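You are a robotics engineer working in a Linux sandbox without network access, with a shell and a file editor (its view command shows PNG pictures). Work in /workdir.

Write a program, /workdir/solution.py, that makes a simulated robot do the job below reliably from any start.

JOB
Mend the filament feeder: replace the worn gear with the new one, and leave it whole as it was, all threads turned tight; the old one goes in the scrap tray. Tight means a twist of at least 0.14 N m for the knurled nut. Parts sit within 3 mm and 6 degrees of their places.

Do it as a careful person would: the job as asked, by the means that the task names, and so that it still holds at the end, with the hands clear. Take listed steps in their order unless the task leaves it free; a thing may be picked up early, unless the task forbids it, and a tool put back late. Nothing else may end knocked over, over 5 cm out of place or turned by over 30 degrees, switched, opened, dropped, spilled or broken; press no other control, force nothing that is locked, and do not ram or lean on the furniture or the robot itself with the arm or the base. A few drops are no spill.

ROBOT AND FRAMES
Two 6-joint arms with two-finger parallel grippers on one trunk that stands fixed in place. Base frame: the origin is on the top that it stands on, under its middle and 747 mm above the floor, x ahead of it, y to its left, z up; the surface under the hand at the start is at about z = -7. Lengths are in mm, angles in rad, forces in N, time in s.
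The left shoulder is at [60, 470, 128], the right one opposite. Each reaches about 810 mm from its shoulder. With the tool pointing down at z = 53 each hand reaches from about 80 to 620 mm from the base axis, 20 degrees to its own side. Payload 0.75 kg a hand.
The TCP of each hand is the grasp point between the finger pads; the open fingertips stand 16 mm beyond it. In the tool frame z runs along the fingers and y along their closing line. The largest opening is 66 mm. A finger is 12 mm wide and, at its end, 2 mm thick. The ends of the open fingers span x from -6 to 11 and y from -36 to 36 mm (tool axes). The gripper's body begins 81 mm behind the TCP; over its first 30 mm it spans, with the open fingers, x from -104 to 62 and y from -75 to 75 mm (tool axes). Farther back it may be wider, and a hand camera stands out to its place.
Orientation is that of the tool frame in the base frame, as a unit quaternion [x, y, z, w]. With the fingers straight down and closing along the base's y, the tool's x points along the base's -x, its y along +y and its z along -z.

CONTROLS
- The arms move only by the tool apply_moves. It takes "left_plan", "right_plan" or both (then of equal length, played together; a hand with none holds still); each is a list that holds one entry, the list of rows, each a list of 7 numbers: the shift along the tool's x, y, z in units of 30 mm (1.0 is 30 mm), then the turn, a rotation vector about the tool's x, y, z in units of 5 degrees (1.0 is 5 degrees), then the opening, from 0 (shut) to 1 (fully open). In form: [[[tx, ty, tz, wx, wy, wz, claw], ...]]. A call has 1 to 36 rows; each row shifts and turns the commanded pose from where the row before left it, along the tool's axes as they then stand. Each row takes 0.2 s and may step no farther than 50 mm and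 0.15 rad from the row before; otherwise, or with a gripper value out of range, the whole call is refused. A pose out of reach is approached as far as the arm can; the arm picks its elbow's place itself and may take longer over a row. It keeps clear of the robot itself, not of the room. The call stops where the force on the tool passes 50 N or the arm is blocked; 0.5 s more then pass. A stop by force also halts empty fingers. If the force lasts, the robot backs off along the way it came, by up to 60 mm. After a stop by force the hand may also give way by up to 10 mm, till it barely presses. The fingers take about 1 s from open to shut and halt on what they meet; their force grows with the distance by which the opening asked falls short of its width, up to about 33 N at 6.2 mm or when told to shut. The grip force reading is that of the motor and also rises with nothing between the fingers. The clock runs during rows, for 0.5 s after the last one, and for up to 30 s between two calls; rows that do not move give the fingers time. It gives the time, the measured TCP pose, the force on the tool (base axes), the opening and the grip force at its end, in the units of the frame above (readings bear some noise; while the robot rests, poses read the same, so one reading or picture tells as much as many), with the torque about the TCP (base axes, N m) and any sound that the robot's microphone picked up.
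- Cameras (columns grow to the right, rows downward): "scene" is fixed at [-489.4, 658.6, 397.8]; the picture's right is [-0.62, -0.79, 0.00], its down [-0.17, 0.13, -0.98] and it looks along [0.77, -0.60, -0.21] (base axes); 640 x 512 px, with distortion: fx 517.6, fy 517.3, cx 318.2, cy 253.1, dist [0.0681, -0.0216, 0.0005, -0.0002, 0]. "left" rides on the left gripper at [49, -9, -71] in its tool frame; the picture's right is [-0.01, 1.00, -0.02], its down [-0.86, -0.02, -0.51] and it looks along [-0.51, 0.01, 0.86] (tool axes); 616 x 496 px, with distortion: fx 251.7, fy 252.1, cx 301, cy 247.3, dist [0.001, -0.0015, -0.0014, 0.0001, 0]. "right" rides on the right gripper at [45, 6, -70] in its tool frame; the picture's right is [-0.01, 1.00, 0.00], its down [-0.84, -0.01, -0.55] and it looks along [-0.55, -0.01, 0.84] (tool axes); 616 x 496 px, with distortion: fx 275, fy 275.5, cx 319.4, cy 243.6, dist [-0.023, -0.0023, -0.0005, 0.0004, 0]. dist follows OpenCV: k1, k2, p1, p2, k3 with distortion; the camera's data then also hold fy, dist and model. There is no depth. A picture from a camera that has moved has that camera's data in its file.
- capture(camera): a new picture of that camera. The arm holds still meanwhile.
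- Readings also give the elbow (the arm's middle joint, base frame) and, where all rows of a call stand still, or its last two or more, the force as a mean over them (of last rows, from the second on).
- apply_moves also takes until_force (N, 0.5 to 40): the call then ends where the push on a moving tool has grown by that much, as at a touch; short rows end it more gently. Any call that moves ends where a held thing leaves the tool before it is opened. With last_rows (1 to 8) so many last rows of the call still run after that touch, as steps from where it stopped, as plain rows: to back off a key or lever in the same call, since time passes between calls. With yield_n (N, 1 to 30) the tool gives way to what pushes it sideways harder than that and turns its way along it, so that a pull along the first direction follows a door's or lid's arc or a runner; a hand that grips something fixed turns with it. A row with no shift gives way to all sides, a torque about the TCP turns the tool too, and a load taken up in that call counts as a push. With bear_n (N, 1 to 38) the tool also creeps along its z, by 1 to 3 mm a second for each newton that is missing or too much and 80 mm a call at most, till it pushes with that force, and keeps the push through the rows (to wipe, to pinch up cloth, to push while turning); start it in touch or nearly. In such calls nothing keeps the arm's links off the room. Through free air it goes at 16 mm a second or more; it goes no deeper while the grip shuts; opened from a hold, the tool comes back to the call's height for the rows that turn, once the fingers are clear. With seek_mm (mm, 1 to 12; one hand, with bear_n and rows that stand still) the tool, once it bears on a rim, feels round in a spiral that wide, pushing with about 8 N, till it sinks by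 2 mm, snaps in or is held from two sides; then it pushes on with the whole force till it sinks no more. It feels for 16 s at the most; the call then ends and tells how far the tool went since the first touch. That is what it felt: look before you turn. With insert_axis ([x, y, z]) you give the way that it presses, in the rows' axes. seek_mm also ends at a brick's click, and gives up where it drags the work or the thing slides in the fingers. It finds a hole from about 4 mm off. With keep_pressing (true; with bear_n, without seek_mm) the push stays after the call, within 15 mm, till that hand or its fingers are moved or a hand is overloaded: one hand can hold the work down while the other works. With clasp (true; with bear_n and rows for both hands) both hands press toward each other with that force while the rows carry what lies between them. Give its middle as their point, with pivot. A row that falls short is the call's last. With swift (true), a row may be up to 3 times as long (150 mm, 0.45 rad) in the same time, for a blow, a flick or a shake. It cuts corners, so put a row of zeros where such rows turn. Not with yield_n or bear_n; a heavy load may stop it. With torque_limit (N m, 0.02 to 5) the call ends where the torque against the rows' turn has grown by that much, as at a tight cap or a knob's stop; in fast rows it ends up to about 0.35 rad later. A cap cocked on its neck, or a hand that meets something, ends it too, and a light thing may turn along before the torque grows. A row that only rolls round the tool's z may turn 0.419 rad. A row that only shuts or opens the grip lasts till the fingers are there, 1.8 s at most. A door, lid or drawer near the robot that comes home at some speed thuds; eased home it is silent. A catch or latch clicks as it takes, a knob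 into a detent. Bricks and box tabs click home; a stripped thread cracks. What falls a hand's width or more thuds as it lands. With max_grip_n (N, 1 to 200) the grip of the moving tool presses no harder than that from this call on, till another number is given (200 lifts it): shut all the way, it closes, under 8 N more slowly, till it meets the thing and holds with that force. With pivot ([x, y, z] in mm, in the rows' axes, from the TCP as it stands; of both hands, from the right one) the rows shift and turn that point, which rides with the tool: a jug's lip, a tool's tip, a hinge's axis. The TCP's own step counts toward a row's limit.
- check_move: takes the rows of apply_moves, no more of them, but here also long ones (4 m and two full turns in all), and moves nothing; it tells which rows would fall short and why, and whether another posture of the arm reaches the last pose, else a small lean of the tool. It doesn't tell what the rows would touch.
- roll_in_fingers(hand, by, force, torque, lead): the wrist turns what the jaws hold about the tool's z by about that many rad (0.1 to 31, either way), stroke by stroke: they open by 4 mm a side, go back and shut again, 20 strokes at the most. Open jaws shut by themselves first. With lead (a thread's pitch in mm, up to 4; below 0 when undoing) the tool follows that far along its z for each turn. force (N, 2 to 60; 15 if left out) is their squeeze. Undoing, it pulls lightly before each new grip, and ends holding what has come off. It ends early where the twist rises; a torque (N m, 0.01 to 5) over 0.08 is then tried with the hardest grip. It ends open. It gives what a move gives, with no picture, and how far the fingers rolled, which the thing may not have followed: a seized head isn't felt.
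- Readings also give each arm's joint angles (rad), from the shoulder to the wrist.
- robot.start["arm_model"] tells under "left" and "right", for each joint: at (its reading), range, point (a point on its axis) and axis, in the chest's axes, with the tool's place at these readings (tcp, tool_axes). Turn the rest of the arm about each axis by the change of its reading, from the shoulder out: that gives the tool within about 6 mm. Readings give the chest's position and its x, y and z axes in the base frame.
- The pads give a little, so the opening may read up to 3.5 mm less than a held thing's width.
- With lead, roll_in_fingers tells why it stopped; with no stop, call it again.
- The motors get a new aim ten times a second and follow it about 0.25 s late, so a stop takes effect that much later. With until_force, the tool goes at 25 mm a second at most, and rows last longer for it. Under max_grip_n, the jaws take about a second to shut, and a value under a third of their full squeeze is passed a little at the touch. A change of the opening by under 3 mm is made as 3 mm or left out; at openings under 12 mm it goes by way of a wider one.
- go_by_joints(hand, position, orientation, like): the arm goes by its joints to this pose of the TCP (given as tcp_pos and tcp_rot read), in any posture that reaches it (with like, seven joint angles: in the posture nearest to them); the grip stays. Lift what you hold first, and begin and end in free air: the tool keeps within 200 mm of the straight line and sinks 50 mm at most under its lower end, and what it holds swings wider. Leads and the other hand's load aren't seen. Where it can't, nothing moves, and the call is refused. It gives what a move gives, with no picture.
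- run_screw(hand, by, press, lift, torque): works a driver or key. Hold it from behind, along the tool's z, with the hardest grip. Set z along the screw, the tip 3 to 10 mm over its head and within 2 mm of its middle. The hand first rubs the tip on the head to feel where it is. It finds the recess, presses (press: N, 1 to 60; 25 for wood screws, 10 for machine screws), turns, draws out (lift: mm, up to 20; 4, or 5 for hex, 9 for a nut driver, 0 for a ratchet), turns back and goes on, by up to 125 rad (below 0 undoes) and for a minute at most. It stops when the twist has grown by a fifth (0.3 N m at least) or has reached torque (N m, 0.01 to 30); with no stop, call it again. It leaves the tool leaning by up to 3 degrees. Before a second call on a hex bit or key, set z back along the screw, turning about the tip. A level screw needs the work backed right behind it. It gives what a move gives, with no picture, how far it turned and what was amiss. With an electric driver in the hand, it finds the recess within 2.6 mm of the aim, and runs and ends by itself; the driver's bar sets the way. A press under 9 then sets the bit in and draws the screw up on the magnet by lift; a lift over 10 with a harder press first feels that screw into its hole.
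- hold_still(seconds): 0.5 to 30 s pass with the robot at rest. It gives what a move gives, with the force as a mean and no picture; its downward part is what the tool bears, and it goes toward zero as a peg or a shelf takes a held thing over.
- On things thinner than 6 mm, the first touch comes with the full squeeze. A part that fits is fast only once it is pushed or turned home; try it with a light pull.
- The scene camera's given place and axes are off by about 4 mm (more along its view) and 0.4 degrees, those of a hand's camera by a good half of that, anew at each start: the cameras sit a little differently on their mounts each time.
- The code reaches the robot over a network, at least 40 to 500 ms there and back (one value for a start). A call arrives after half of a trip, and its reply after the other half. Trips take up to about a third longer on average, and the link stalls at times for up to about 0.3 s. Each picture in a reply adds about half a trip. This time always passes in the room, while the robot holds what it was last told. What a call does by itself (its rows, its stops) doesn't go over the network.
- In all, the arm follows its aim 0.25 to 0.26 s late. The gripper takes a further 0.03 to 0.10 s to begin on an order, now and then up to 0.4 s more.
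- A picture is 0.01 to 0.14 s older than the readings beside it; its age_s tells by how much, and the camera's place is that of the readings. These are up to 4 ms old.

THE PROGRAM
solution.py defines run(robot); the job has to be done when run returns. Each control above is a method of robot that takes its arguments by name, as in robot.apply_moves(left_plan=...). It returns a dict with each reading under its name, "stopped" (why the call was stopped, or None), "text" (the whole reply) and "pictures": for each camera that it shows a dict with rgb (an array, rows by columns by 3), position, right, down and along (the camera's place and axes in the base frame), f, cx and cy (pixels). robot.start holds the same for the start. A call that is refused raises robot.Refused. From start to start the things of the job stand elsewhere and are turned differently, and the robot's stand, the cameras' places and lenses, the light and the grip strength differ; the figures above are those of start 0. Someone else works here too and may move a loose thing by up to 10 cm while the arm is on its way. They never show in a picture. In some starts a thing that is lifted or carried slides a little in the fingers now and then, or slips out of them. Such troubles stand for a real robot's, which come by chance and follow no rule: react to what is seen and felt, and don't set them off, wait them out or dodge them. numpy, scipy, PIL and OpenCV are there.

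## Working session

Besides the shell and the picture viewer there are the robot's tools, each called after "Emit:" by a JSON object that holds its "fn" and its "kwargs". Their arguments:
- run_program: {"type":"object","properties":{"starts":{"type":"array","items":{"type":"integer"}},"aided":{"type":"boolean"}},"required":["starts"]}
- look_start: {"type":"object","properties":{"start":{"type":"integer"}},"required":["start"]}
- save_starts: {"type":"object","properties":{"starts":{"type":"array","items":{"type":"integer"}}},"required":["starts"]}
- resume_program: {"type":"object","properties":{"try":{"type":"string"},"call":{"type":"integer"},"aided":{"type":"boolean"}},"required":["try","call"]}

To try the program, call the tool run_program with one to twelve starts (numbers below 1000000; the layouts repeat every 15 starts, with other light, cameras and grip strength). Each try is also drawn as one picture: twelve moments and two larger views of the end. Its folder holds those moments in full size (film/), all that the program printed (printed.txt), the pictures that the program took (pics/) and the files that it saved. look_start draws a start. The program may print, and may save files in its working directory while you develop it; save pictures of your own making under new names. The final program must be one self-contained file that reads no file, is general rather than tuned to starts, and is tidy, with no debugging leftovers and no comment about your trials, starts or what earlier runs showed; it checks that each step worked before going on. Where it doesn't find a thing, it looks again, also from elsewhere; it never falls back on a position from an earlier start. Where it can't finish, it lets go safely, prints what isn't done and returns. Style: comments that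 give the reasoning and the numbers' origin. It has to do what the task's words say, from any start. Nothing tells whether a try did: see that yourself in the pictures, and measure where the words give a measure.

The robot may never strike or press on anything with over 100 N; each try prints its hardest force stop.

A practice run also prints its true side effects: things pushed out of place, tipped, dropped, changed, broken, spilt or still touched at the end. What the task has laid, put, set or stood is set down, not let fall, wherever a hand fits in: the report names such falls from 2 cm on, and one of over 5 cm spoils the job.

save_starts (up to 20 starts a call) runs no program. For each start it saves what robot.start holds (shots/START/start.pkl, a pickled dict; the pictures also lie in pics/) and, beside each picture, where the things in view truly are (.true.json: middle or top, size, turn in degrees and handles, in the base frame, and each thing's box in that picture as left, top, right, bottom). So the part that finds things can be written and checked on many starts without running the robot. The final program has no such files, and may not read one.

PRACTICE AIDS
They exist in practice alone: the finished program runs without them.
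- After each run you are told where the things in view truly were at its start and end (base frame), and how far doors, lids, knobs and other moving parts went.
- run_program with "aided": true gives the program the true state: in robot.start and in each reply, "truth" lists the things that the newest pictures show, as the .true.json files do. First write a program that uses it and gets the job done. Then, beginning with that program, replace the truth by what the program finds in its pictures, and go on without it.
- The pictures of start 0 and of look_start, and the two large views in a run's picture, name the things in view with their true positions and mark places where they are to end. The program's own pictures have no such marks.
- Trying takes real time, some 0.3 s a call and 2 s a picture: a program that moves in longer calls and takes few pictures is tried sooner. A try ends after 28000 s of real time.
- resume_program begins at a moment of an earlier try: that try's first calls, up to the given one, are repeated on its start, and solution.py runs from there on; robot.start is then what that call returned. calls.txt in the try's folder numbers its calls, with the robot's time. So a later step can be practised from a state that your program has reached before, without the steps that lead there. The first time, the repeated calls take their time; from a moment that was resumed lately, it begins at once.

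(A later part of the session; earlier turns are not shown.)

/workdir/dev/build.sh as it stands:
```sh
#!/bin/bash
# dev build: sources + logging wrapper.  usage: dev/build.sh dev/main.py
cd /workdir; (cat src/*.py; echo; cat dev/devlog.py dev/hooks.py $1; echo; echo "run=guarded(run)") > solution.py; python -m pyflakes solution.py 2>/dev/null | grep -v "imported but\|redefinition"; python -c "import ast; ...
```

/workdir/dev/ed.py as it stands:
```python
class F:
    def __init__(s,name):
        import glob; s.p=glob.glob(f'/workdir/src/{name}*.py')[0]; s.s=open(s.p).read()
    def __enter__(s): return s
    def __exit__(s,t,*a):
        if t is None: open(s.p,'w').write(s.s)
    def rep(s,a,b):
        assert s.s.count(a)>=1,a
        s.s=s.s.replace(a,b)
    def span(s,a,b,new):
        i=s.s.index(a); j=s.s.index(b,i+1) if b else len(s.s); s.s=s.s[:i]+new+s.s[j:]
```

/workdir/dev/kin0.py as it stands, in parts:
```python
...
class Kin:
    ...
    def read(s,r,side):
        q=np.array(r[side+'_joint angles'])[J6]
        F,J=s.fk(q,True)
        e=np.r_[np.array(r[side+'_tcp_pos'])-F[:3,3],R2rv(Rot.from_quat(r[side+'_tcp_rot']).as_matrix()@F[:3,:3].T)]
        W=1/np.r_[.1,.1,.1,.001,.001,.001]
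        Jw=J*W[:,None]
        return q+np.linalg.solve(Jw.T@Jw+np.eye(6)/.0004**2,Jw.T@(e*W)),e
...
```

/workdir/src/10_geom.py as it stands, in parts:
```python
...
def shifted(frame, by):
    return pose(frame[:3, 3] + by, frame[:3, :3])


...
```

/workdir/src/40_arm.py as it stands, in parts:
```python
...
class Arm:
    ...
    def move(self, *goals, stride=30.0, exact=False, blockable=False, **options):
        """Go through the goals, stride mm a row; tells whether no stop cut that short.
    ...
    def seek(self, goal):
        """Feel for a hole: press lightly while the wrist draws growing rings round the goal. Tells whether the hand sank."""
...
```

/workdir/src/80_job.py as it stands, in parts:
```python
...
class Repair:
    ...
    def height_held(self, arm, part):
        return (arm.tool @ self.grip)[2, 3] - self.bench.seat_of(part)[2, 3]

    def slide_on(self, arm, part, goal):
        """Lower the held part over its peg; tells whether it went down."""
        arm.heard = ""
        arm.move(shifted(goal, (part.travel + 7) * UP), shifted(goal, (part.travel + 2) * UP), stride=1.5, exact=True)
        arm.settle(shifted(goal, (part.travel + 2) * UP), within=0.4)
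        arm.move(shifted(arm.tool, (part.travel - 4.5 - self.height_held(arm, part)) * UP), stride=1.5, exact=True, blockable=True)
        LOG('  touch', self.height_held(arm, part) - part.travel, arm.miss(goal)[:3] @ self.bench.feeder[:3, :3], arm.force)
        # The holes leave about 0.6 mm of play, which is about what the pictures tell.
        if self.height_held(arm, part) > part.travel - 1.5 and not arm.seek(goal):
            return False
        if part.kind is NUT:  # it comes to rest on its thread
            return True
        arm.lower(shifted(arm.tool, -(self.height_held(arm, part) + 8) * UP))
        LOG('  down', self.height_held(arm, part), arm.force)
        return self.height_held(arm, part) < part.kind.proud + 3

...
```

```bash
cd /workdir && cat > dev/s1.py <<'E'
import sys,re
for d in sys.argv[1:]:
    print('==',d); cur=''
    for l in open(d+'/out.txt'):
        l=re.sub(r' +',' ',l.strip()); n,_,r=l.partition(' ')
        if r.startswith('--- offset'): cur=n+' '+r[11:]
        elif r.startswith('touch'): cur+=' T'+r.split()[1]
        elif r.startswith('ring'): cur+=' r'+r.split()[2]
        elif r.startswith('RESULT'): print(cur,r[6:]); cur=''
E
python dev/s1.py runs/032*; grep -h -E "bear|holding|MISSED|pull|press" runs/032_start110/out.txt runs/032_start108/out.txt | tr -s ' ' | cut -c1-100
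```

```text
== runs/032_start102
210 first nut 0 [ 323.47 -103.05 -2.95] -106.8 T-3.62  True -3.62 [0.81 0.35] [ 0.8 1.4 12.2]
223 first nut 1 [ 322.13 -104.63 -3.02] -106.78 T-3.35  True -3.35 [0.97 0.49] [-1.3 -1.8 6.4]
233 first nut 1 [ 321.13 -105.42 -3.05] -107.15 T-3.31  True -3.31 [0.57 0.74] [0.5 0.9 5.2]
245 first nut 1.5 [ 319.88 -107.61 -2.91] -107.12 T-0.11 r-0.03 r0.06 r3.44  True -3.55 [0.01 0.56] [-1.1 -2.2 9.5]
260 first nut 1.5 [ 318.69 -108.54 -2.96] -107.46 T-0.35 r3.29  True -3.64 [0.32 0.8 ] [2.9 3.1 5.4]
269 first nut 2 [ 317.17 -110.18 -3.18] -108.0 T0.3 r-0.04 r-0.02 r-0.01 r3.44  True -3.14 [0.76 1.49] [0.7 1.1 9. ]
283 first nut 2 [ 316.29 -111.87 -3.21] -107.68 T0.19 r-0.0 r0.16 r0.15 r0.09  False 0.1 [ 1.41 -0.53] [-1.6 -3.2 11.6]
317 knob 0 [ 316.84 -111.98 -2.89] -107.88 T-6.64  True -9.6 [0.23 0.44] [-1.6 -1.7 3.1]
332 knob 1 [ 316.65 -111.76 -2.81] -107.93 T-1.6  True -9.64 [0.15 0.1 ] [ 0.6 -0.4 0.9]
351 knob 1 [ 315.4 -113.92 -2.95] -107.96 T-6.48  True -9.57 [-0.13 0.07] [-1.1 -1.2 1.6]
365 knob 1.5 [ 315.5 -113.84 -2.83] -107.93 T-1.42 r0.16 r4.49  True -8.87 [0.27 0.78] [-2.9 -3.5 -3. ]
381 knob 1.5 [ 315.31 -114.04 -2.7 ] -107.78 T-2.26  True -9.82 [ 0.02 -0.18] [1.5 0.4 3.7]
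394 knob 2 [ 314.59 -115.1 -2.72] -107.6 T-1.91  True -9.81 [0.17 0.53] [-3. -2.4 -0.6]
405 knob 2 [ 314.46 -115.43 -2.94] -107.93 T-1.37 r0.28 r0.17 r3.37  True -9.52 [0.61 1.03] [-1.3 -1.8 -3.4]
== runs/032_start104
192 first nut 0 [132.36 60.97 -2.74] 77.96 T0.59 r3.96  True -3.36 [-0.4 -0.55] [ 1.9 -6.3 6. ]
201 first nut 1 [132.07 63.19 -2.7 ] 78.41 T-3.55  True -3.55 [-0.44 -0.28] [0.5 0. 6.1]
212 first nut 1 [131.82 63.52 -3. ] 78.72 T1.29 r0.16 r4.43  True -3.13 [ 0.11 -0.77] [ 0.7 -3.6 2.7]
222 first nut 1.5 [130.89 64.83 -2.31] 79.24 T-4.28  True -4.28 [-0.85 -1.05] [0.7 1.2 4.5]
232 first nut 1.5 [130.89 65.81 -2.75] 79.59 T0.78 r0.01 r-0.13 r-0.14 r-0.04  False 0.81 [1.15 1.13] [ 0.2 -0.7 9.6]
244 first nut 2 [130.98 65.56 -2.84] 79.83 T0.93 r0.15 r0.03 r4.39  True -3.45 [-0.37 -0.86] [-0.8 3.3 3.1]
257 first nut 2 [130.8 66.61 -3.24] 80.2 T-3.07  True -3.07 [-0.73 -0.99] [ 1.4 -3.2 3.6]
286 knob 0 [130.38 68.14 -0.83] 80.96 T-4.22  True -10.35 [-0.46 0.48] [ 1.1 -1.6 -0.7]
298 knob 1 [130.45 68.26 -0.92] 80.96 T-2.32  True -10.04 [-0.71 0.91] [-0.9 3.4 0.9]
310 knob 1 [130.61 68.63 -0.98] 81.08 T-4.68  True -9.89 [-0.24 0.82] [ 0.1 -0.3 -0.9]
323 knob 1.5 [130.63 68.82 -0.79] 81.01 T-2.75  True -9.23 [-0.45 0.95] [-1.5 4.6 -1.8]
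338 knob 1.5 [130.48 68.67 -0.93] 80.96 T-2.35  False -2.2 [1.62 1.41] [-0.6 2.4 0.2]
350 knob 2 [130.64 68.72 -0.91] 80.98 T-2.12  False -2.36 [-2.22 2.39] [-1. 2.6 -0.9]
362 knob 2 [130.42 68.91 -0.86] 80.95 T-2.37  False -2.37 [ 0.63 -2.22] [-0.7 1.2 1.6]
== runs/032_start105
184 first nut 0 [150.03 -93.33 -8.27] -41.9 T-4.65  True -4.65 [0.58 0.53] [0. 1.3 3.6]
192 first nut 1 [150.04 -94.41 -8.45] -42.39 T-4.45  True -4.45 [0.81 0.06] [0. 0.5 6.3]
200 first nut 1 [149.64 -96.19 -8.21] -43.56 T-4.84  True -4.84 [0.34 0.45] [-0.6 0. 5.2]
211 first nut 1.5 [149.69 -97.98 -8.02] -43.86 T-0.71 r-0.21 r-0.25 r4.64  True -5.35 [0.93 1.49] [1.8 2.5 2.8]
223 first nut 1.5 [149.33 -99.96 -8.23] -44.78 T-4.65  True -4.65 [0.54 0.31] [ 0.2 -1.8 2.9]
231 first nut 2 [ 148.9 -101.72 -7.97] -45.19 T-0.48 r-0.09 r-0.02 r-0.06 r-0.01  False -0.47 [-1.16 2.07] [-0.5 0.2 8.7]
245 first nut 2 [ 149.21 -101.82 -7.91] -45.51 T-0.49 r-0.08 r0.01 r-0.03 r4.69  True -5.18 [0.78 0.61] [-0.8 0.7 9.6]
280 knob 0 [ 148.14 -103.29 -8.72] -45.19 T-4.2  True -9.34 [-0.2 0.61] [-0.6 -2.5 -0.7]
289 knob 1 [ 147.93 -103.61 -9.03] -45.25 T-0.69 r3.02  True -9.01 [-0.29 0.73] [-0.9 -2. -0.8]
299 knob 1 [ 147.72 -104.18 -9. ] -45.37 T-4.7  True -9.48 [-0.29 0.75] [-0.3 -0.6 3. ]
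313 knob 1.5 [ 147.77 -104.25 -9.13] -45.44 T-0.6 r0.05 r3.6  True -9.28 [-0.42 0.5 ] [ 0.1 -2.2 0.7]
324 knob 1.5 [ 147.74 -104.17 -9.17] -45.38 T-0.6 r-0.01 r0.28 r5.19  True -9.13 [1.33 4.13] [ 0.6 0.8 -0.1]
339 knob 2 [ 145.83 -109.52 -8.71] -45.9 T-5.39  True -9.7 [-0.49 0.89] [ 0.1 -0.1 3.1]
348 knob 2 [ 145.7 -109.83 -8.93] -45.92 T-0.69 r0.2 r2.96  True -9.35 [-0.23 0.96] [-0.7 -1.6 -1.6]
== runs/032_start108
233 first nut 0 [169.22 4.94 -6.98] -19.55 T-0.16 r3.14  True -3.3 [-0.04 -0.35] [-0.9 0.9 7.6]
245 first nut 1 [169.65 5.47 -7.1 ] -19.14 T-2.98  True -2.98 [-0.3 -0.5] [-1.2 1.9 5.6]
257 first nut 1 [170.55 6.26 -6.99] -18.22 T-0.22 r3.62  True -3.83 [0.48 0.9 ] [-2.2 6.5 4.4]
271 first nut 1.5 [171.21 6.63 -7.08] -17.46 T0.63 r0.0 r-0.04 r3.96  True -3.32 [-0.2 -0.66] [-1. 3.8 0.9]
287 first nut 1.5 [171.5 6.9 -6.75] -17.08 T0.32 r3.77  True -3.44 [ 0.1 -0.05] [ 1.8 -2.4 9.3]
298 first nut 2 [172.02 7.22 -6.92] -16.54 T0.48 r0.06 r3.98  True -3.49 [-0.19 -0.32] [-1.5 2.1 6.3]
308 first nut 2 [173.34 9.88 -5.53] -13.93 T-0.51 r1.13 r0.84 r1.06 r1.04  False -1.56 [-3.61 -0.57] [ 6.5 -2. -4.2]
391 first nut 0 [180.73 3.69 -7.4 ] -17.57 T-0.1 r3.04  True -3.13 [-0.1 -0.26] [ 0.1 -2.3 3. ]
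404 first nut 1 [180.49 3.83 -7.66] -17.59 T0.84 r3.77  True -2.93 [0.28 0.32] [0.8 1.3 8. ]
415 first nut 1 [180.67 3.08 -7.87] -17.85 T-2.73  True -2.73 [0.29 0.34] [-0.1 3. 6.7]
424 first nut 1.5 [181.11 1.81 -7.89] -19.09 T0.32 r3.55  True -3.22 [-1.27 -0.82] [0.6 2.2 5.1]
434 first nut 1.5 [181.32 0.64 -7.88] -20.1 T1.35 r-0.02 r0.24 r4.2  True -2.84 [0.13 0.56] [1.3 2.9 1.3]
445 first nut 2 [181.7 -1.28 -8.23] -21.67 T1.07 r0.3 r0.3 r4.67  True -3.6 [-0.9 -0.49] [0.5 2.6 7.6]
524 knob 0 [182.28 -2.98 -6.68] -23.09 T-2.85  True -9.97 [0.2 0.63] [ 0.5 -2. 3.3]
537 knob 1 [182.14 -3.05 -6.93] -23.1 T-3.49  True -9.26 [-0.1 0.08] [-1.1 1. -5.2]
549 knob 1 [182.18 -3. -6.69] -23.06 T-1.93  False -2.91 [0.62 0.47] [-1.8 5.3 -1.9]
558 knob 1.5 [182.37 -3.07 -6.86] -23.07 T-1.92  False -2.35 [-0.63 0.07] [-0.6 1.6 -1.1]
574 knob 1.5 [182.28 -3.05 -6.83] -23.07 T-1.07 r6.1  True -9.42 [ 0.44 -0.17] [0.1 2.7 0.5]
588 knob 2 [182.4 -2.95 -7.06] -23.02 T-0.79 r0.24 r0.17 r-0.07 r5.59  True -9.35 [-0.16 0.31] [-0.3 -0.8 3.7]
610 knob 2 [182.3 -2.89 -6.84] -23.1 T-1.19 r-0.1 r-0.12 r-0.11 r-0.07  False -1.12 [ 1.36 -2.42] [-0.8 2.8 7.3]
== runs/032_start110
215 first nut 0 [121.73 -94.64 -2.4 ] 63.2 T-3.59  True -3.59 [0.59 0.05] [0.6 0.5 5.4]
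227 first nut 1 [121.27 -94.88 -2.65] 63.18 T-3.34  True -3.34 [ 0.09 -0.06] [ 0.6 -0.8 8.8]
237 first nut 1 [121.51 -95.08 -2.73] 63.26 T-3.19  True -3.19 [ 0.47 -0.39] [0.3 2.1 5.7]
245 first nut 1.5 [121.45 -94.97 -2.58] 63.22 T0.32 r-0.0 r0.19 r0.12 r4.09  True -3.79 [0.16 0.3 ] [-1.1 -5.2 4.4]
259 first nut 1.5 [121.7 -94.98 -2.57] 62.97 T-3.56  True -3.56 [0.48 0.1 ] [ 0.9 -0.8 6.8]
267 first nut 2 [121.32 -95.34 -2.65] 62.96 T0.68 r0.11 r0.11 r0.06 r4.16  True -3.48 [-0.2 -0.13] [0.7 5.6 1.2]
281 first nut 2 [121.76 -95.19 -2.63] 62.73 T0.45 r0.1 r3.87  True -3.43 [0.15 0.3 ] [ 0.1 -1.6 6. ]
313 knob 0 [121.85 -95.37 -2.36] 62.73 T-4.21  True -10.17 [ 0.3 -0.25] [0.9 0.9 4.2]
322 knob 1 [121.88 -95.32 -2.17] 62.64 T-4.45  True -10.55 [0.13 0.18] [ 0.4 -0.6 -1.9]
332 knob 1 [121.9 -95.21 -2.1 ] 62.74 T-1.98  True -8.24 [0.33 0.75] [-0.7 -0.3 -1.8]
345 knob 1.5 [122.06 -95.23 -1.94] 62.63 T-2.08  False -3.92 [-2.16 -3.37] [-0.6 -4. -1.5]
== runs/032_start113
203 first nut 0 [138.33 -66.96 -12.11] 10.56 T-3.28  True -3.28 [-0.22 -0.46] [-0.5 -1.4 7.5]
214 first nut 1 [138.39 -67.78 -12.21] 9.82 T0.53 r3.62  True -3.08 [0.76 1.1 ] [-1.3 -3.3 4.7]
222 first nut 1 [137.67 -69.88 -12.37] 8.95 T-2.77  True -2.77 [0.27 0.77] [0.9 3. 9. ]
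233 first nut 1.5 [137.46 -71.45 -12.39] 8.36 T1.1 r-0.02 r3.79  True -2.67 [0.08 0.42] [-0.1 1.1 8.1]
244 first nut 1.5 [137.09 -73.35 -12.39] 7.45 T1.16 r3.83  True -2.65 [0.41 1.05] [1.1 5. 6.7]
255 first nut 2 [136.62 -75.19 -12.38] 6.85 T1.14 r-0.02 r-0.02 r0.08 r0.24  False 0.91 [-1.63 3.37] [-0.9 -3. 4.9]
267 first nut 2 [136.55 -75.47 -12.44] 6.88 T1.26 r4.03  True -2.75 [0.34 0.42] [1.2 2.1 7.6]
299 knob 0 [136.23 -75.96 -11.82] 6.49 T-4.3  True -9.22 [-0.37 -0.33] [-0.1 1.6 3.9]
309 knob 1 [136.12 -75.96 -12. ] 6.58 T-3.87  True -8.97 [-0.41 0.35] [-0.3 -0.3 -0.6]
320 knob 1 [136.08 -77.33 -11.76] 6.5 T-4.21  True -9.34 [-0.4 -0.24] [-0.4 -2.3 3.9]
333 knob 1.5 [135.87 -77.35 -12.38] 6.38 T-3.98  True -8.77 [-0.46 0.23] [ 0.1 -1.9 -0.2]
343 knob 1.5 [135.83 -78.62 -11.89] 6.31 T-0.92 r0.02 r0.05 r-0.09 r6.27  True -9.22 [2.03 4.26] [ 0.6 -1.3 4.6]
363 knob 2 [133.69 -82.78 -11.8 ] 6.08 T-0.88 r-0.02 r-0.16 r0.17 r8.19  True -9.09 [0.32 5.24] [-0.4 -3.2 -2.4]
377 knob 2 [132.54 -89.51 -11.72] 5.65 T-1.07 r-0.02 r4.02  True -9.27 [-0.11 -0.8 ] [0.2 0.1 1.4]
66 pull 5 [-0.02 0.04 0.09] [ 1. 2.5 -7.2]
67 pull 8 [-0.02 0.04 0.09] [-0.7 0.5 -9.6]
68 pull 10 [0.34 0.38 0.16] [ 0.6 2.5 -14.1]
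69 pull 11 [0.33 0.33 0.25] [ -1.1 0.7 -16.2]
77 bear 5 [0.12 0.85 6.97] [ 1.2 -0.1 8.3]
78 bear 10 [0.02 0.83 6.72] [ 0.1 0.4 13.4]
79 bear 15 [0.02 0.66 6.85] [ 1.4 1.3 17.5]
79 holding [34.67 19.31 54.06] [ 1.4 1.3 17.5]
80 pull 13 [0.15 0.04 0.34] [ -0.5 3. -10.2]
81 pull 16 [0.17 0.17 0.27] [ 0.2 3.4 -13.4]
82 pull 19 [0.54 0.76 6.23] [-1.3 -6. -7. ]
147 pull 5 [-0.07 0.05 0.09] [ 1. 6.3 -4.5]
148 pull 8 [-0.07 0.05 0.09] [ 0. -0.3 -8.4]
160 pull 5 [0.05 0.11 0.13] [ 1.2 1.7 -9.8]
161 pull 8 [ 0.07 -0.11 0.18] [ -0.6 -1. -11.4]
172 pull 5 [ 0.15 -0.07 0.28] [ 0.2 1.3 -6.6]
173 pull 8 [ 0.19 -0.07 0.29] [ 0.2 0.7 -8.5]
186 pull 5 [0.21 0.49 2.68] [ 0.7 4.1 -2.2]
402 press 10 [-0.37 -0.99 0.26] [ 0.4 1.4 15.5] 
403 press 15 [-0.25 -0.72 0.24] [-0.3 -0.3 18.1] 
404 press 20 [-0.3 -0.58 0.5 ] [ 0.4 3. 25.6] 
405 press 25 [ 0.04 -0.44 1.43] [ 0.9 4.3 26.8] snap
69 pull 5 [ 0.04 -0.16 0.06] [ 0.4 -1.1 -3.5]
70 pull 8 [-0.2 0.47 0.21] [ 0.8 0.5 -10.6]
71 pull 10 [-0.2 0.47 0.21] [ -1.4 0.3 -12.7]
72 pull 11 [-0.2 0.47 0.21] [ -0.7 1.2 -13.7]
80 bear 5 [ 2.48 -3.87 7.17] [0.7 5.6 9.3]
81 bear 10 [ 3.44 -3.92 7.15] [ 0.2 5.5 11.4]
81 hold MISSED [ 3.44 -3.92 7.15]
94 bear 5 [-0.6 -1.11 7.56] [0.5 2.9 4.8]
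95 bear 10 [-0.6 -1.25 7.68] [ 0.3 2.2 12. ]
96 bear 15 [-0.63 -1.22 7.76] [ 0.9 -0.3 17.1]
96 holding [-30.35 -18.35 53.46] [ 0.9 -0.3 17.1]
97 pull 13 [ 0.03 -0.26 -0.08] [ 0.7 -4.9 -9. ]
98 pull 16 [ 0.03 -0.23 -0.1 ] [ 1.5 -5.9 -11.6]
99 pull 19 [ 0.69 -3.33 14.46] [ 0.8 -2. -3.2]
168 pull 5 [-0.03 -0.44 0.05] [ 1.5 -7.8 -2.7]
169 pull 8 [-0.03 -0.45 0.13] [ 1.8 -6.5 -6.3]
183 pull 5 [0.05 0.15 0.15] [ 1.8 -7.7 -3.1]
184 pull 8 [-0.2 -0.35 0.29] [ 2.4 -5.5 -8.2]
195 pull 5 [-0.07 -0.03 0.07] [ 1.7 -5.6 -7.2]
196 pull 8 [-0.27 0.04 0.19] [ -1.3 4.9 -15.1]
205 pull 5 [-0.24 -0.43 2.21] [-0.4 0.7 -5.4]
384 pull 5 [0.35 0.19 2.89] [ 0. -0.4 -4.1]
664 press 10 [ 0.97 -1.04 -0.4 ] [-2.3 7.4 10.8] 
665 press 15 [ 0.92 -0.78 -0.16] [-0.3 -0.4 17.4] 
666 press 20 [ 0.87 -0.43 0.26] [-1.8 6.7 16.6] 
667 press 25 [ 1.72 -0.6 1.15] [-1.9 6.5 20.5] snap
```

```bash
cd /workdir && cat > /tmp/e.py <<'E'
exec(open('dev/ed.py').read())
with F('80') as f:
    f.rep("""        arm.heard = ""
        arm.move(shifted(goal, (part.travel + 7)""","""        arm.heard, depth = "", min(part.travel - part.kind.proud + 0.3, 7)
        arm.move(shifted(goal, (part.travel + 7)""")
    f.rep("(part.travel - 4.5 - self.height_held(arm, part))","(part.travel - depth - self.height_held(arm, part))")
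    f.rep("> part.travel - 1.5 and not arm.seek(goal)","> part.travel - depth / 2 + 0.5 and not arm.seek(goal)")
E
python /tmp/e.py; dev/build.sh; cat src/50_bench.py src/60_survey.py
```

```text
# ---------------------------------------------------------------------------
# The bench: what is known of the feeder, its parts, the trays and the free table.
# ---------------------------------------------------------------------------

TABLE = -7.0  # the table's height to within a centimetre, until the calibration measures it
TRAY_FLOOR = 4.0
CELL = 5.0
GRID = np.stack(np.meshgrid(np.arange(-200, 520, CELL), np.arange(-440, 440, CELL)), -1)


def tones(colours):
    """Brightness, red over green and blue over green, as logarithms: a change of light only shifts them."""
    red, green, blue = np.moveaxis(np.log(np.maximum(colours, 0) + 10), -1, 0)
    return np.stack([green, red - green, blue - green], -1)


def wood_in(view, wood):
    """The pixels that show bare table: patches of about its tone, grown up to the nearest sharp edges."""
    tone = tones(cv2.GaussianBlur(view.image, (0, 0), 1.2)) - wood
    slope = np.hypot(*(norm(cv2.Sobel(tone, -1, *order), axis=2) for order in ((1, 0), (0, 1)))) / 8
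    light, redder, bluer = np.moveaxis(tone, 2, 0)
    off_colour = np.hypot(redder / 0.09, bluer / 0.2)  # the grain stays under 1; glare takes it up to 3
    # Grain and shadows change by under 3 % a pixel. The floor is about half as bright as the table.
    plain = (slope < 0.03) & (off_colour < 3) & (light > -0.6) & ~view.hidden
    _, patches = cv2.connectedComponents(cv2.erode(plain.astype(np.uint8), np.ones((3, 3))), connectivity=4)
    alike = (off_colour < 1) & (light > -0.25)
    share = np.bincount(patches.ravel(), alike.ravel()) / np.bincount(patches.ravel())
    return alike | (share[patches] > 0.2) & (patches > 0)


class Tray(collections.namedtuple("Tray", "frame size height support")):
    def depth(self, points):
        """How far inside its outline the points lie."""
        return (self.size / 2 - np.abs(apply(inverse(self.frame), points)[..., :2])).min(-1)

    def rim(self):
        return Shape(box(*self.size, self.height - 1, self.height))

    def walls(self):
        length, width = self.size
        return Shape(*(box(8, width, 0, self.height, x=side * (length / 2 - 2)) for side in (1, -1)),
                     *(box(length, 8, 0, self.height, y=side * (width / 2 - 2)) for side in (1, -1))).moved(self.frame)


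class Part:
    """Its pose is always an upright frame on what it rests on; if it has fallen over, its shape is turned instead."""

    def __init__(self, name, kind, x):
        self.name, self.kind, self.x = name, kind, x
        self.pose = None  # where it lies; None while it is on the feeder
        self.tilt = 0  # in degrees, with its top toward x

    def resize(self, size):
        shape = self.kind.shape.moved(np.diag([size, size, size, 1]))
        self.seat = pose(size * np.array([self.x, 0, self.kind.seat]))
        self.seated_shape = shape.moved(self.seat)
        self.length, self.width, self.height = np.ptp(shape.corners, axis=0)
        self.travel = size * (self.kind.peg - self.kind.seat)  # from its seat till it is free
        self.rests, self.holds, self.shapes = {}, {}, {}
        for tilt in self.kind.tilts:
            tilted = pose(rotation=turn([0, np.radians(tilt), 0]))
            waist, lowest = apply(tilted, size * self.kind.waist * UP), apply(tilted, shape.corners)[:, 2].min()
            self.rests[tilt] = shifted(tilted, [-waist[0], 0, -lowest])
            self.holds[tilt] = max(waist[2] - lowest - 6.5, 1.5) if tilt else size * self.kind.hold
            self.shapes[tilt] = shape.moved(self.rests[tilt])

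    @property
    def shape(self):
        return self.shapes[self.tilt]

    @property
    def hold(self):
        return self.holds[self.tilt]

    def has_heading(self, tilt):
        return self.kind is COVER or tilt in (45, 90)

    def headings(self, tilt):
        """The turns to try in a search: steps that move the part's ends by about 3 mm, until its outline repeats."""
        return np.arange(0, np.pi * (1 + (tilt == 45)), 6 / self.length) if self.has_heading(tilt) else (0,)


class Bench:
    def __init__(self):
        self.worn, self.new = Part("worn gear", GEAR, SHAFT), Part("new gear", GEAR, SHAFT)
        self.cover, self.knob = Part("cover", COVER, 0), Part("knob", KNOB, SHAFT)
        self.nuts = [Part("first nut", NUT, STUD), Part("second nut", NUT, -STUD)]
        self.parts = [self.worn, self.new, self.cover, *self.nuts, self.knob]
        self.new.pose = pose()
        self.feeder = None
        self.resize(0.965)  # feeders measure 93 to 100 % of the model

    def resize(self, size):
        self.size, self.body = size, feeder_body().moved(np.diag([size, size, size, 1]))
        for part in self.parts:
            part.resize(size)

    @property
    def table(self):
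        return self.feeder[2, 3]

    def model(self, without=None):
        return sum((p.seated_shape for p in self.parts if p.pose is None and p is not without), self.body)

    def seat_of(self, part):
        return self.feeder @ part.seat

    def place_of(self, part):
        return self.seat_of(part) if part.pose is None else part.pose

    def loose_parts(self, without):
        return [part for part in self.parts if part.pose is not None and part is not without]

    def obstacles(self, without):
        fixed = TRUNK + self.model(without).moved(self.feeder) + self.scrap_tray.walls() + self.parts_tray.walls()
        return sum((part.shape.moved(part.pose) for part in self.loose_parts(without)), fixed)

    def refit(self, view, without=None, reach=40):
        """The feeder isn't fixed, so it is followed from picture to picture. Gives how far it seems to have risen."""
        model = self.model(without)
        for within, yaws in ((4, (0,)), (reach, np.arange(-0.4, 0.41, 0.05))):
            frame, _ = search(view, model, self.feeder, within, yaws)
            frame, support = fit_pose([view], model, frame, [3, 3, 3, 0.005, 0.005, 0.02], NEAR * 2)
            if support > 0.42:
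                top = apply(frame, 90 * UP) - 90 * UP
                risen, self.feeder = top[2] - self.feeder[2, 3], upright(top, yaw_of(frame))
                LOG('  refit', support, top, np.degrees(yaw_of(frame)))
                return risen
        LOG('  refit FAILED', support)
        return None

    def refit_scrap_tray(self, view):
        """Tells whether the view shows the tray. Its size is fitted too, since slanting views overrate that."""
        tray, rim = self.scrap_tray, self.scrap_tray.rim()
        for reach, yaws in ((6, (0,)), (110, np.arange(-0.6, 0.61, 0.06))):
            frame, _ = search(view, rim, tray.frame, reach, yaws)
            x, support = fit(lambda x: [(view, rim, frame @ upright([*x[:2], 0], x[2]) @ np.diag([*(1 + x[3:]), 1, 1]))],
                             [8, 8, 0.05, 0.06, 0.06], FAR[:4])
            LOG('  tray', support, gap(tray.frame, frame)[:2], x)
            if support > 0.6:
                self.scrap_tray = tray._replace(frame=frame @ upright([*x[:2], 0], x[2]), size=tray.size * (1 + x[3:]))
                return True
        return False

    def height_on_peg(self, view, part):
        """How far above its seat the view shows the part, or None if it doesn't show it there."""
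        frame, support = max((fit_pose([view], part.shapes[0], shifted(self.seat_of(part), lift * UP), [0.3, 0.3, 2, 0, 0, 0])
                              for lift in (0, 3.5)), key=lambda result: result[1])
        LOG('  on peg', part.name, support, frame[:3, 3] - self.seat_of(part)[:3, 3])
        return frame[2, 3] - self.seat_of(part)[2, 3] if support > 0.38 else None

    def unexplained(self, view, part):
        """The view without the edges that belong to the feeder and the other parts."""
        view = view.without_edges(self.model(part), self.feeder)
        for other in self.loose_parts(part):
            view = view.without(other.shape, other.pose)
        return view

    def locate(self, view, part, reach):
        """Look for a loose part within reach of where it was; tells whether it is there."""
        view, turns = self.unexplained(view, part), part.has_heading(part.tilt)
        spread = [3, 3, 1.5, 0, 0, 0.1 * turns]
        frame, _ = search(view, part.shape, part.pose, reach, np.arange(-4, 5) * 0.05 if turns else (0,))
        frame, support = fit_pose([view], part.shape, frame, spread, NEAR * 2)
        LOG('  locate', part.name, reach, support, frame[:3, 3], frame[:3, 3] - part.pose[:3, 3])
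        if support < 0.42:
            return False
        # The cover fits only one way round, and just its off-centre hole tells which.
        if part.kind is COVER and fit_pose([view], part.shape, frame @ HALF_TURN, spread, NEAR[2:])[1] > support + 0.01:
            return False
        part.pose = frame
        return True

    def guess_place(self, view, part, near, reach, rejected):
        """Where the view shows something most like the part, lying any way up, on the table or on the feeder."""
        view = self.unexplained(view, part)
        for tray in (self.scrap_tray, self.parts_tray):
            view = view.without_edges(tray.rim(), tray.frame)

        def allowed(places):
            fresh = np.all([norm(places[:, :2] - place[:2], axis=1) > 25 for place in rejected], axis=0)
            return fresh & (self.into_unknown(places) < 15) & (TRUNK.clearance(places) > 8) & view.shows(view.pixels(places))

        floors = [(upright([*near[:2], self.table + 2]), reach)]
        floors += [(shifted(self.feeder, self.size * z * UP), within) for z, within in ((13, 65), (54, 45), (84, 45))]
        frame, match = max((search(view, shape, floor, within, part.headings(tilt), allowed)
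                            for floor, within in floors for tilt, shape in part.shapes.items()), key=lambda found: found[1])
        LOG('  guess', part.name, match, frame[:3, 3])
        return frame[:3, 3] if match > 0.2 else None

    def identify(self, views, part):
        """Tell from close views whether a loose part lies about where it is thought to, and which way up and round.

        Ways are compared by their total of well matched edges, as some differ only in showing a hole or a hub."""
        views, fits = [self.unexplained(view, part) for view in views], []
        for (tilt, shape), view in itertools.product(part.shapes.items(), views):
            start, _ = search(view, shape, upright(part.pose[:3, 3]), 14, part.headings(tilt))
            turns, middle = part.has_heading(tilt), shape.corners[:, 0].min() + shape.corners[:, 0].max()
            for way in (pose(), upright([middle, 0, 0], np.pi))[:1 + turns]:
                frame, support = fit_pose(views, shape, start @ way, [4, 4, 5, 0, 0, 0.2 * turns], NEAR[:3] * 2)
                if support > 0.5:
                    fits.append(((support - 0.4) * sum(Edges(view, shape, frame).votes.sum() for view in views), tilt, frame))
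        if fits:
            _, part.tilt, part.pose = max(fits, key=lambda found: found[0])
        LOG('  identify', part.name, part.tilt, part.pose[:3, 3], np.degrees(yaw_of(part.pose)), sorted({(round(f[0]), f[1]) for f in fits})[::-1][:4])
        return bool(fits)

    def into_unknown(self, points):
        """How far the points lie beyond the area that was seen to hold nothing tall, such as the leaflet."""
        cells = np.round((points[..., :2] - GRID[0, 0]) / CELL).clip(0, np.array(GRID.shape[1::-1]) - 1).astype(int)
        return self.unknown[cells[..., 1], cells[..., 0]]

    def free_spots(self, part, arms, shared=False):
        """A few places on bare table for the part, near the feeder and in easy reach (of both arms, if shared)."""
        away = norm(GRID - self.feeder[:2, 3], axis=2)
        room = np.minimum(self.room, away - 70) - part.length / 2
        for other in self.loose_parts(part):
            room = np.minimum(room, norm(GRID - other.pose[:2, 3], axis=2) - (other.length + part.length) / 2)
        ways = np.linspace(GRID, np.broadcast_to(self.feeder[:2, 3], GRID.shape), 6)[:-1]
        hazard = 4 * self.into_unknown(ways).max(0) + 4 * np.maximum(135 - norm(ways, axis=3).min(0), 0)
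        radii = [norm(GRID - arm.shoulder[:2], axis=2) for arm in arms]
        for radius in [np.maximum(*radii) - 100] if shared else radii:
            # The open fingers need 20 mm beside a part; more is better, should it be knocked.
            cost = np.abs(away - 150) + np.abs(radius - 400) / 4 + 5 * np.maximum(40 - room, 0) + hazard
            cost[(room < 14) | (radius < 220) | (radius > 560) | (norm(GRID, axis=2) < 130)] = np.inf
            for _ in range(2):
                if np.isfinite(cost.min()):
                    spot = GRID.reshape(-1, 2)[cost.argmin()]
                    yield upright([*spot, self.table]), cost.min() / 50
                    cost[norm(GRID - spot, axis=2) < 50] = np.inf

    def avoid(self, spot):
        self.room[norm(GRID - spot[:2, 3], axis=2) < 45] = 0

    def scrap_spots(self):
        """The middle of the scrap tray, or else a place toward one of its sides."""
        for shift in itertools.product((0, -0.2, 0.2), repeat=2):
            yield self.scrap_tray.frame @ pose([*(self.scrap_tray.size * shift), TRAY_FLOOR]), 10 * norm(shift)

    def find_feeder(self, views):
        """Try the feeder's shape, at all turns, under each yellow spot (its knob) that has red (its plate) near it."""
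        best, model = 0.45, self.model()
        for view in views:
            red, green, blue = np.moveaxis(np.log(view.image + 20), 2, 0)
            yellow = cv2.GaussianBlur(np.minimum(red, green) - blue, (0, 0), 4)
            spots = yellow - cv2.GaussianBlur(yellow, (0, 0), 14)
            plate = cv2.blur((red - green > 0.6).astype(np.float32), (81, 81))
            spots *= (spots == cv2.dilate(spots, np.ones((41, 41)))) * np.minimum(plate, 0.03) * ~view.hidden
            for index in np.argsort(-spots, axis=None)[:2]:
                knob = view.on_level(np.unravel_index(index, spots.shape)[::-1], TABLE + 97)[0]
                if norm(knob[:2] - view.camera[:2, 3]) > 450:
                    continue
                frame, _ = search(view, model, upright(knob - 97 * UP), 8, np.arange(0, np.pi, 0.1))
                frame, support = fit_pose([view], model, frame, [10, 10, 15, 0.06, 0.06, 0.1], NEAR * 2)
                support *= view.shows(Edges(view, model, frame, hidden_too=True).pixels).mean() ** 0.25
                if support > best:
                    top = view.on_level(view.pixels(apply(frame, 90 * UP)), TABLE + 90)[0]
                    best, self.feeder = support, upright(top - 90 * UP, yaw_of(frame))

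    def map_table(self, views):
        """Mark where some view shows bare table, and find the trays. Tells whether both were found."""
        cells = level(GRID.reshape(-1, 2), self.table).reshape(*GRID.shape[:2], 3)
        around = norm(cells - self.feeder[:3, 3], axis=2) < 200  # most of this is table
        votes, trays = np.zeros(GRID.shape[:2]), {"scrap": [], "parts": []}
        for view in views:
            pixels = view.pixels(cells)
            seen = view.without(self.model(), self.feeder).shows(pixels)
            if (seen & around).sum() < 0.15 * around.sum():
                continue
            wood = np.diag(np.percentile(tones(view.colours(pixels))[seen & around], [70, 50, 50], axis=0))
            columns, rows = pixels[seen].round().astype(int).T
            votes[seen] += wood_in(view, wood)[rows, columns] - 0.3  # tall things and shadows hide some of it
            _, redder, bluer = np.moveaxis(tones(view.image) - wood, 2, 0)
            for least in (0.12, 0.25, 0.4):  # glare washes the colours out, so several bounds are tried
                trays["scrap"] += self.trays_in(view, redder > least, 19)
                trays["parts"] += self.trays_in(view, bluer - redder > 0.5 + least, 10)
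        if not all(trays.values()):
            return False
        self.scrap_tray, self.parts_tray = (max(found, key=lambda tray: tray.support) for found in trays.values())
        bare = cv2.morphologyEx((votes > 0).astype(np.uint8), cv2.MORPH_CLOSE, np.ones((3, 3)))  # over the planks' seams
        _, regions = cv2.connectedComponents(cv2.morphologyEx(bare, cv2.MORPH_OPEN, np.ones((3, 3))))
        bare = np.isin(regions, regions[norm(cells - self.feeder[:3, 3], axis=2) < 100]) & (regions > 0)
        known = bare | (norm(cells - self.feeder[:3, 3], axis=2) < 120)
        for tray in (self.scrap_tray, self.parts_tray):
            bare &= tray.depth(cells) < -3
            known |= tray.depth(cells) > -15
        self.unknown = cv2.distanceTransform((~known).astype(np.uint8), cv2.DIST_L2, 5) * CELL
        self.room = cv2.distanceTransform(np.pad(bare, 1).astype(np.uint8), cv2.DIST_L2, 5)[1:-1, 1:-1] * CELL
        self.new.pose = shifted(self.parts_tray.frame, TRAY_FLOOR * UP)
        return True

    def trays_in(self, view, mask, height):
        """The patches of a mask that have a tray's size and outline."""
        mask = cv2.morphologyEx((mask & ~view.hidden).astype(np.uint8), cv2.MORPH_OPEN, np.ones((2, 2)))
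        for contour in cv2.findContours(mask, cv2.RETR_EXTERNAL, cv2.CHAIN_APPROX_SIMPLE)[0]:
            if min(cv2.boundingRect(contour)[2:]) < 40:
                continue
            outline = cv2.convexHull(view.on_level(contour, self.table + height)[:, :2].astype(np.float32))
            middle, size, degrees = cv2.minAreaRect(outline)
            if min(size) > 80 and max(size) < 210 and cv2.contourArea(outline) > 0.85 * np.prod(size):
                frame, rim = upright([*middle, self.table], np.radians(degrees)), Shape(box(*size, height - 1, height))
                edges = Edges(view, rim, frame, hidden_too=True)
                support = (edges.steps(3)[1][:, 0] * view.shows(edges.pixels)).mean()
                if support > 0.5:
                    yield Tray(frame, np.array(size), height, support)


# ---------------------------------------------------------------------------
# The survey: find the things, and calibrate both arms on the feeder.
# ---------------------------------------------------------------------------

OVERHEAD = 310.0  # the fingertips then pass over the 265 mm tall leaflet
# Looks over the table as x, y (to the arm's own side), yaw, pitch; the second round only if something is missing.
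SURVEY_ROUNDS = (((320, 150, 0, 0.05), (200, 150, 0, 0.3), (90, 220, 0, 0.5)),
                 ((260, 120, -1.2, 0.1), (380, 260, -0.6, 0.2), (120, 130, -2.2, 0.2), (260, 330, 0, 0.3)))
# Looks at the feeder as yaw (from the arm's own direction), setback and height. Turning the
# hand separates the errors of the wrist's joints; changing its distance tells the feeder's size.
CALIBRATION_LOOKS = ((0.3, 90, 230), (0.3, 0, 210), (1.3, 0, 145), (2.5, 10, 145), (0.1, 30, 138))


def park(arm):
    if not arm.parked:
        lifted = shifted(arm.tool, UP * np.clip(OVERHEAD - arm.tool[2, 3], 0, 110))
        arm.move(lifted, fingers_down([300, arm.own * 400, OVERHEAD], 0), stride=40)
        arm.parked = True


def survey(arms, bench):
    """Gives the arms with the one that is nearer to the feeder first."""
    shots, calibrated = [], False
    for looks in SURVEY_ROUNDS:
        for arm in arms:
            park(arm)
        for arm in arms:
            for x, y, yaw, pitch in looks:
                arm.move(fingers_down([x, arm.own * y, OVERHEAD], arm.own * yaw, pitch), stride=40)
                shots.append((arm, arm.shoot()))
            park(arm)
        if not calibrated:
            for arm in arms:
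                arm.find_mount([shot[0] for owner, shot in shots if owner is arm])
            bench.find_feeder([arm.view_of(*shot) for arm, shot in shots])
            if bench.feeder is None:
                continue
            arms = sorted(arms, key=lambda arm: norm(bench.feeder[:3, 3] - arm.shoulder))
            shots += measure_feeder(arms[::-1], bench)
            calibrated = True
        if bench.map_table([arm.view_of(*shot) for arm, shot in shots]):
            return arms
    raise Trouble("the feeder and both trays could not be found")


def measure_feeder(arms, bench):
    """Calibrate the arms on the feeder, and find its pose, its size and which end is which. Gives the shots taken."""
    model, feeder, shots = bench.model(), bench.feeder, []
    ways, sightings, votes = [pose(), HALF_TURN], [[], []], np.zeros(2)
    for arm, other in zip(arms, arms[::-1]):
        park(other)
        agreeing = 0
        for count, (yaw, setback, height) in enumerate(CALIBRATION_LOOKS * 2):
            if count >= len(CALIBRATION_LOOKS) and agreeing >= 4:
                break
            if height < 200 and not agreeing:
                continue  # too low for a hand whose place is still some centimetres uncertain
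            yaw = arm.azimuth(feeder[:3, 3]) + arm.own * (yaw - 0.3 * (count // len(CALIBRATION_LOOKS)))
            arm.move(fingers_down(feeder[:3, 3] + height * UP - setback * heading(yaw), yaw))
            shots.append((arm, arm.shoot()))
            view = arm.view_of(*shots[-1][1])
            reach, yaws = (15, (-0.03, 0, 0.03)) if agreeing else (50, np.arange(-0.2, 0.21, 0.05))
            for k, way in enumerate(ways):
                start, _ = search(view, model, feeder @ way, reach, yaws)
                seen, support = max((fit_pose([view], model, start, [20, 20, 20, 0.1, 0.1, 0.1], stages)
                                     for stages in (NEAR * 2, FAR)), key=lambda result: result[1])
                if support > 0.45:
                    sightings[k].append((arm, arm.joints, inverse(view.camera) @ seen))
                    votes[k] += support
            if votes.any():
                k = votes.argmax()
                found, size, errors = calibrate(arms, sightings[k], bench.feeder @ ways[k])
                feeder = found @ ways[k]
                agreeing = sum(owner is arm and error < 2.5 for (owner, _, _), error in zip(sightings[k], errors))
        if agreeing < 4:
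            raise Trouble(f"the {arm.side} camera's views of the feeder do not agree")
    LOG('calibrated', votes, found[:3, 3], bench.size * size, [np.degrees(arm.offsets) for arm in arms], errors)
    bench.feeder = found
    bench.resize(bench.size * size)
    return shots
```

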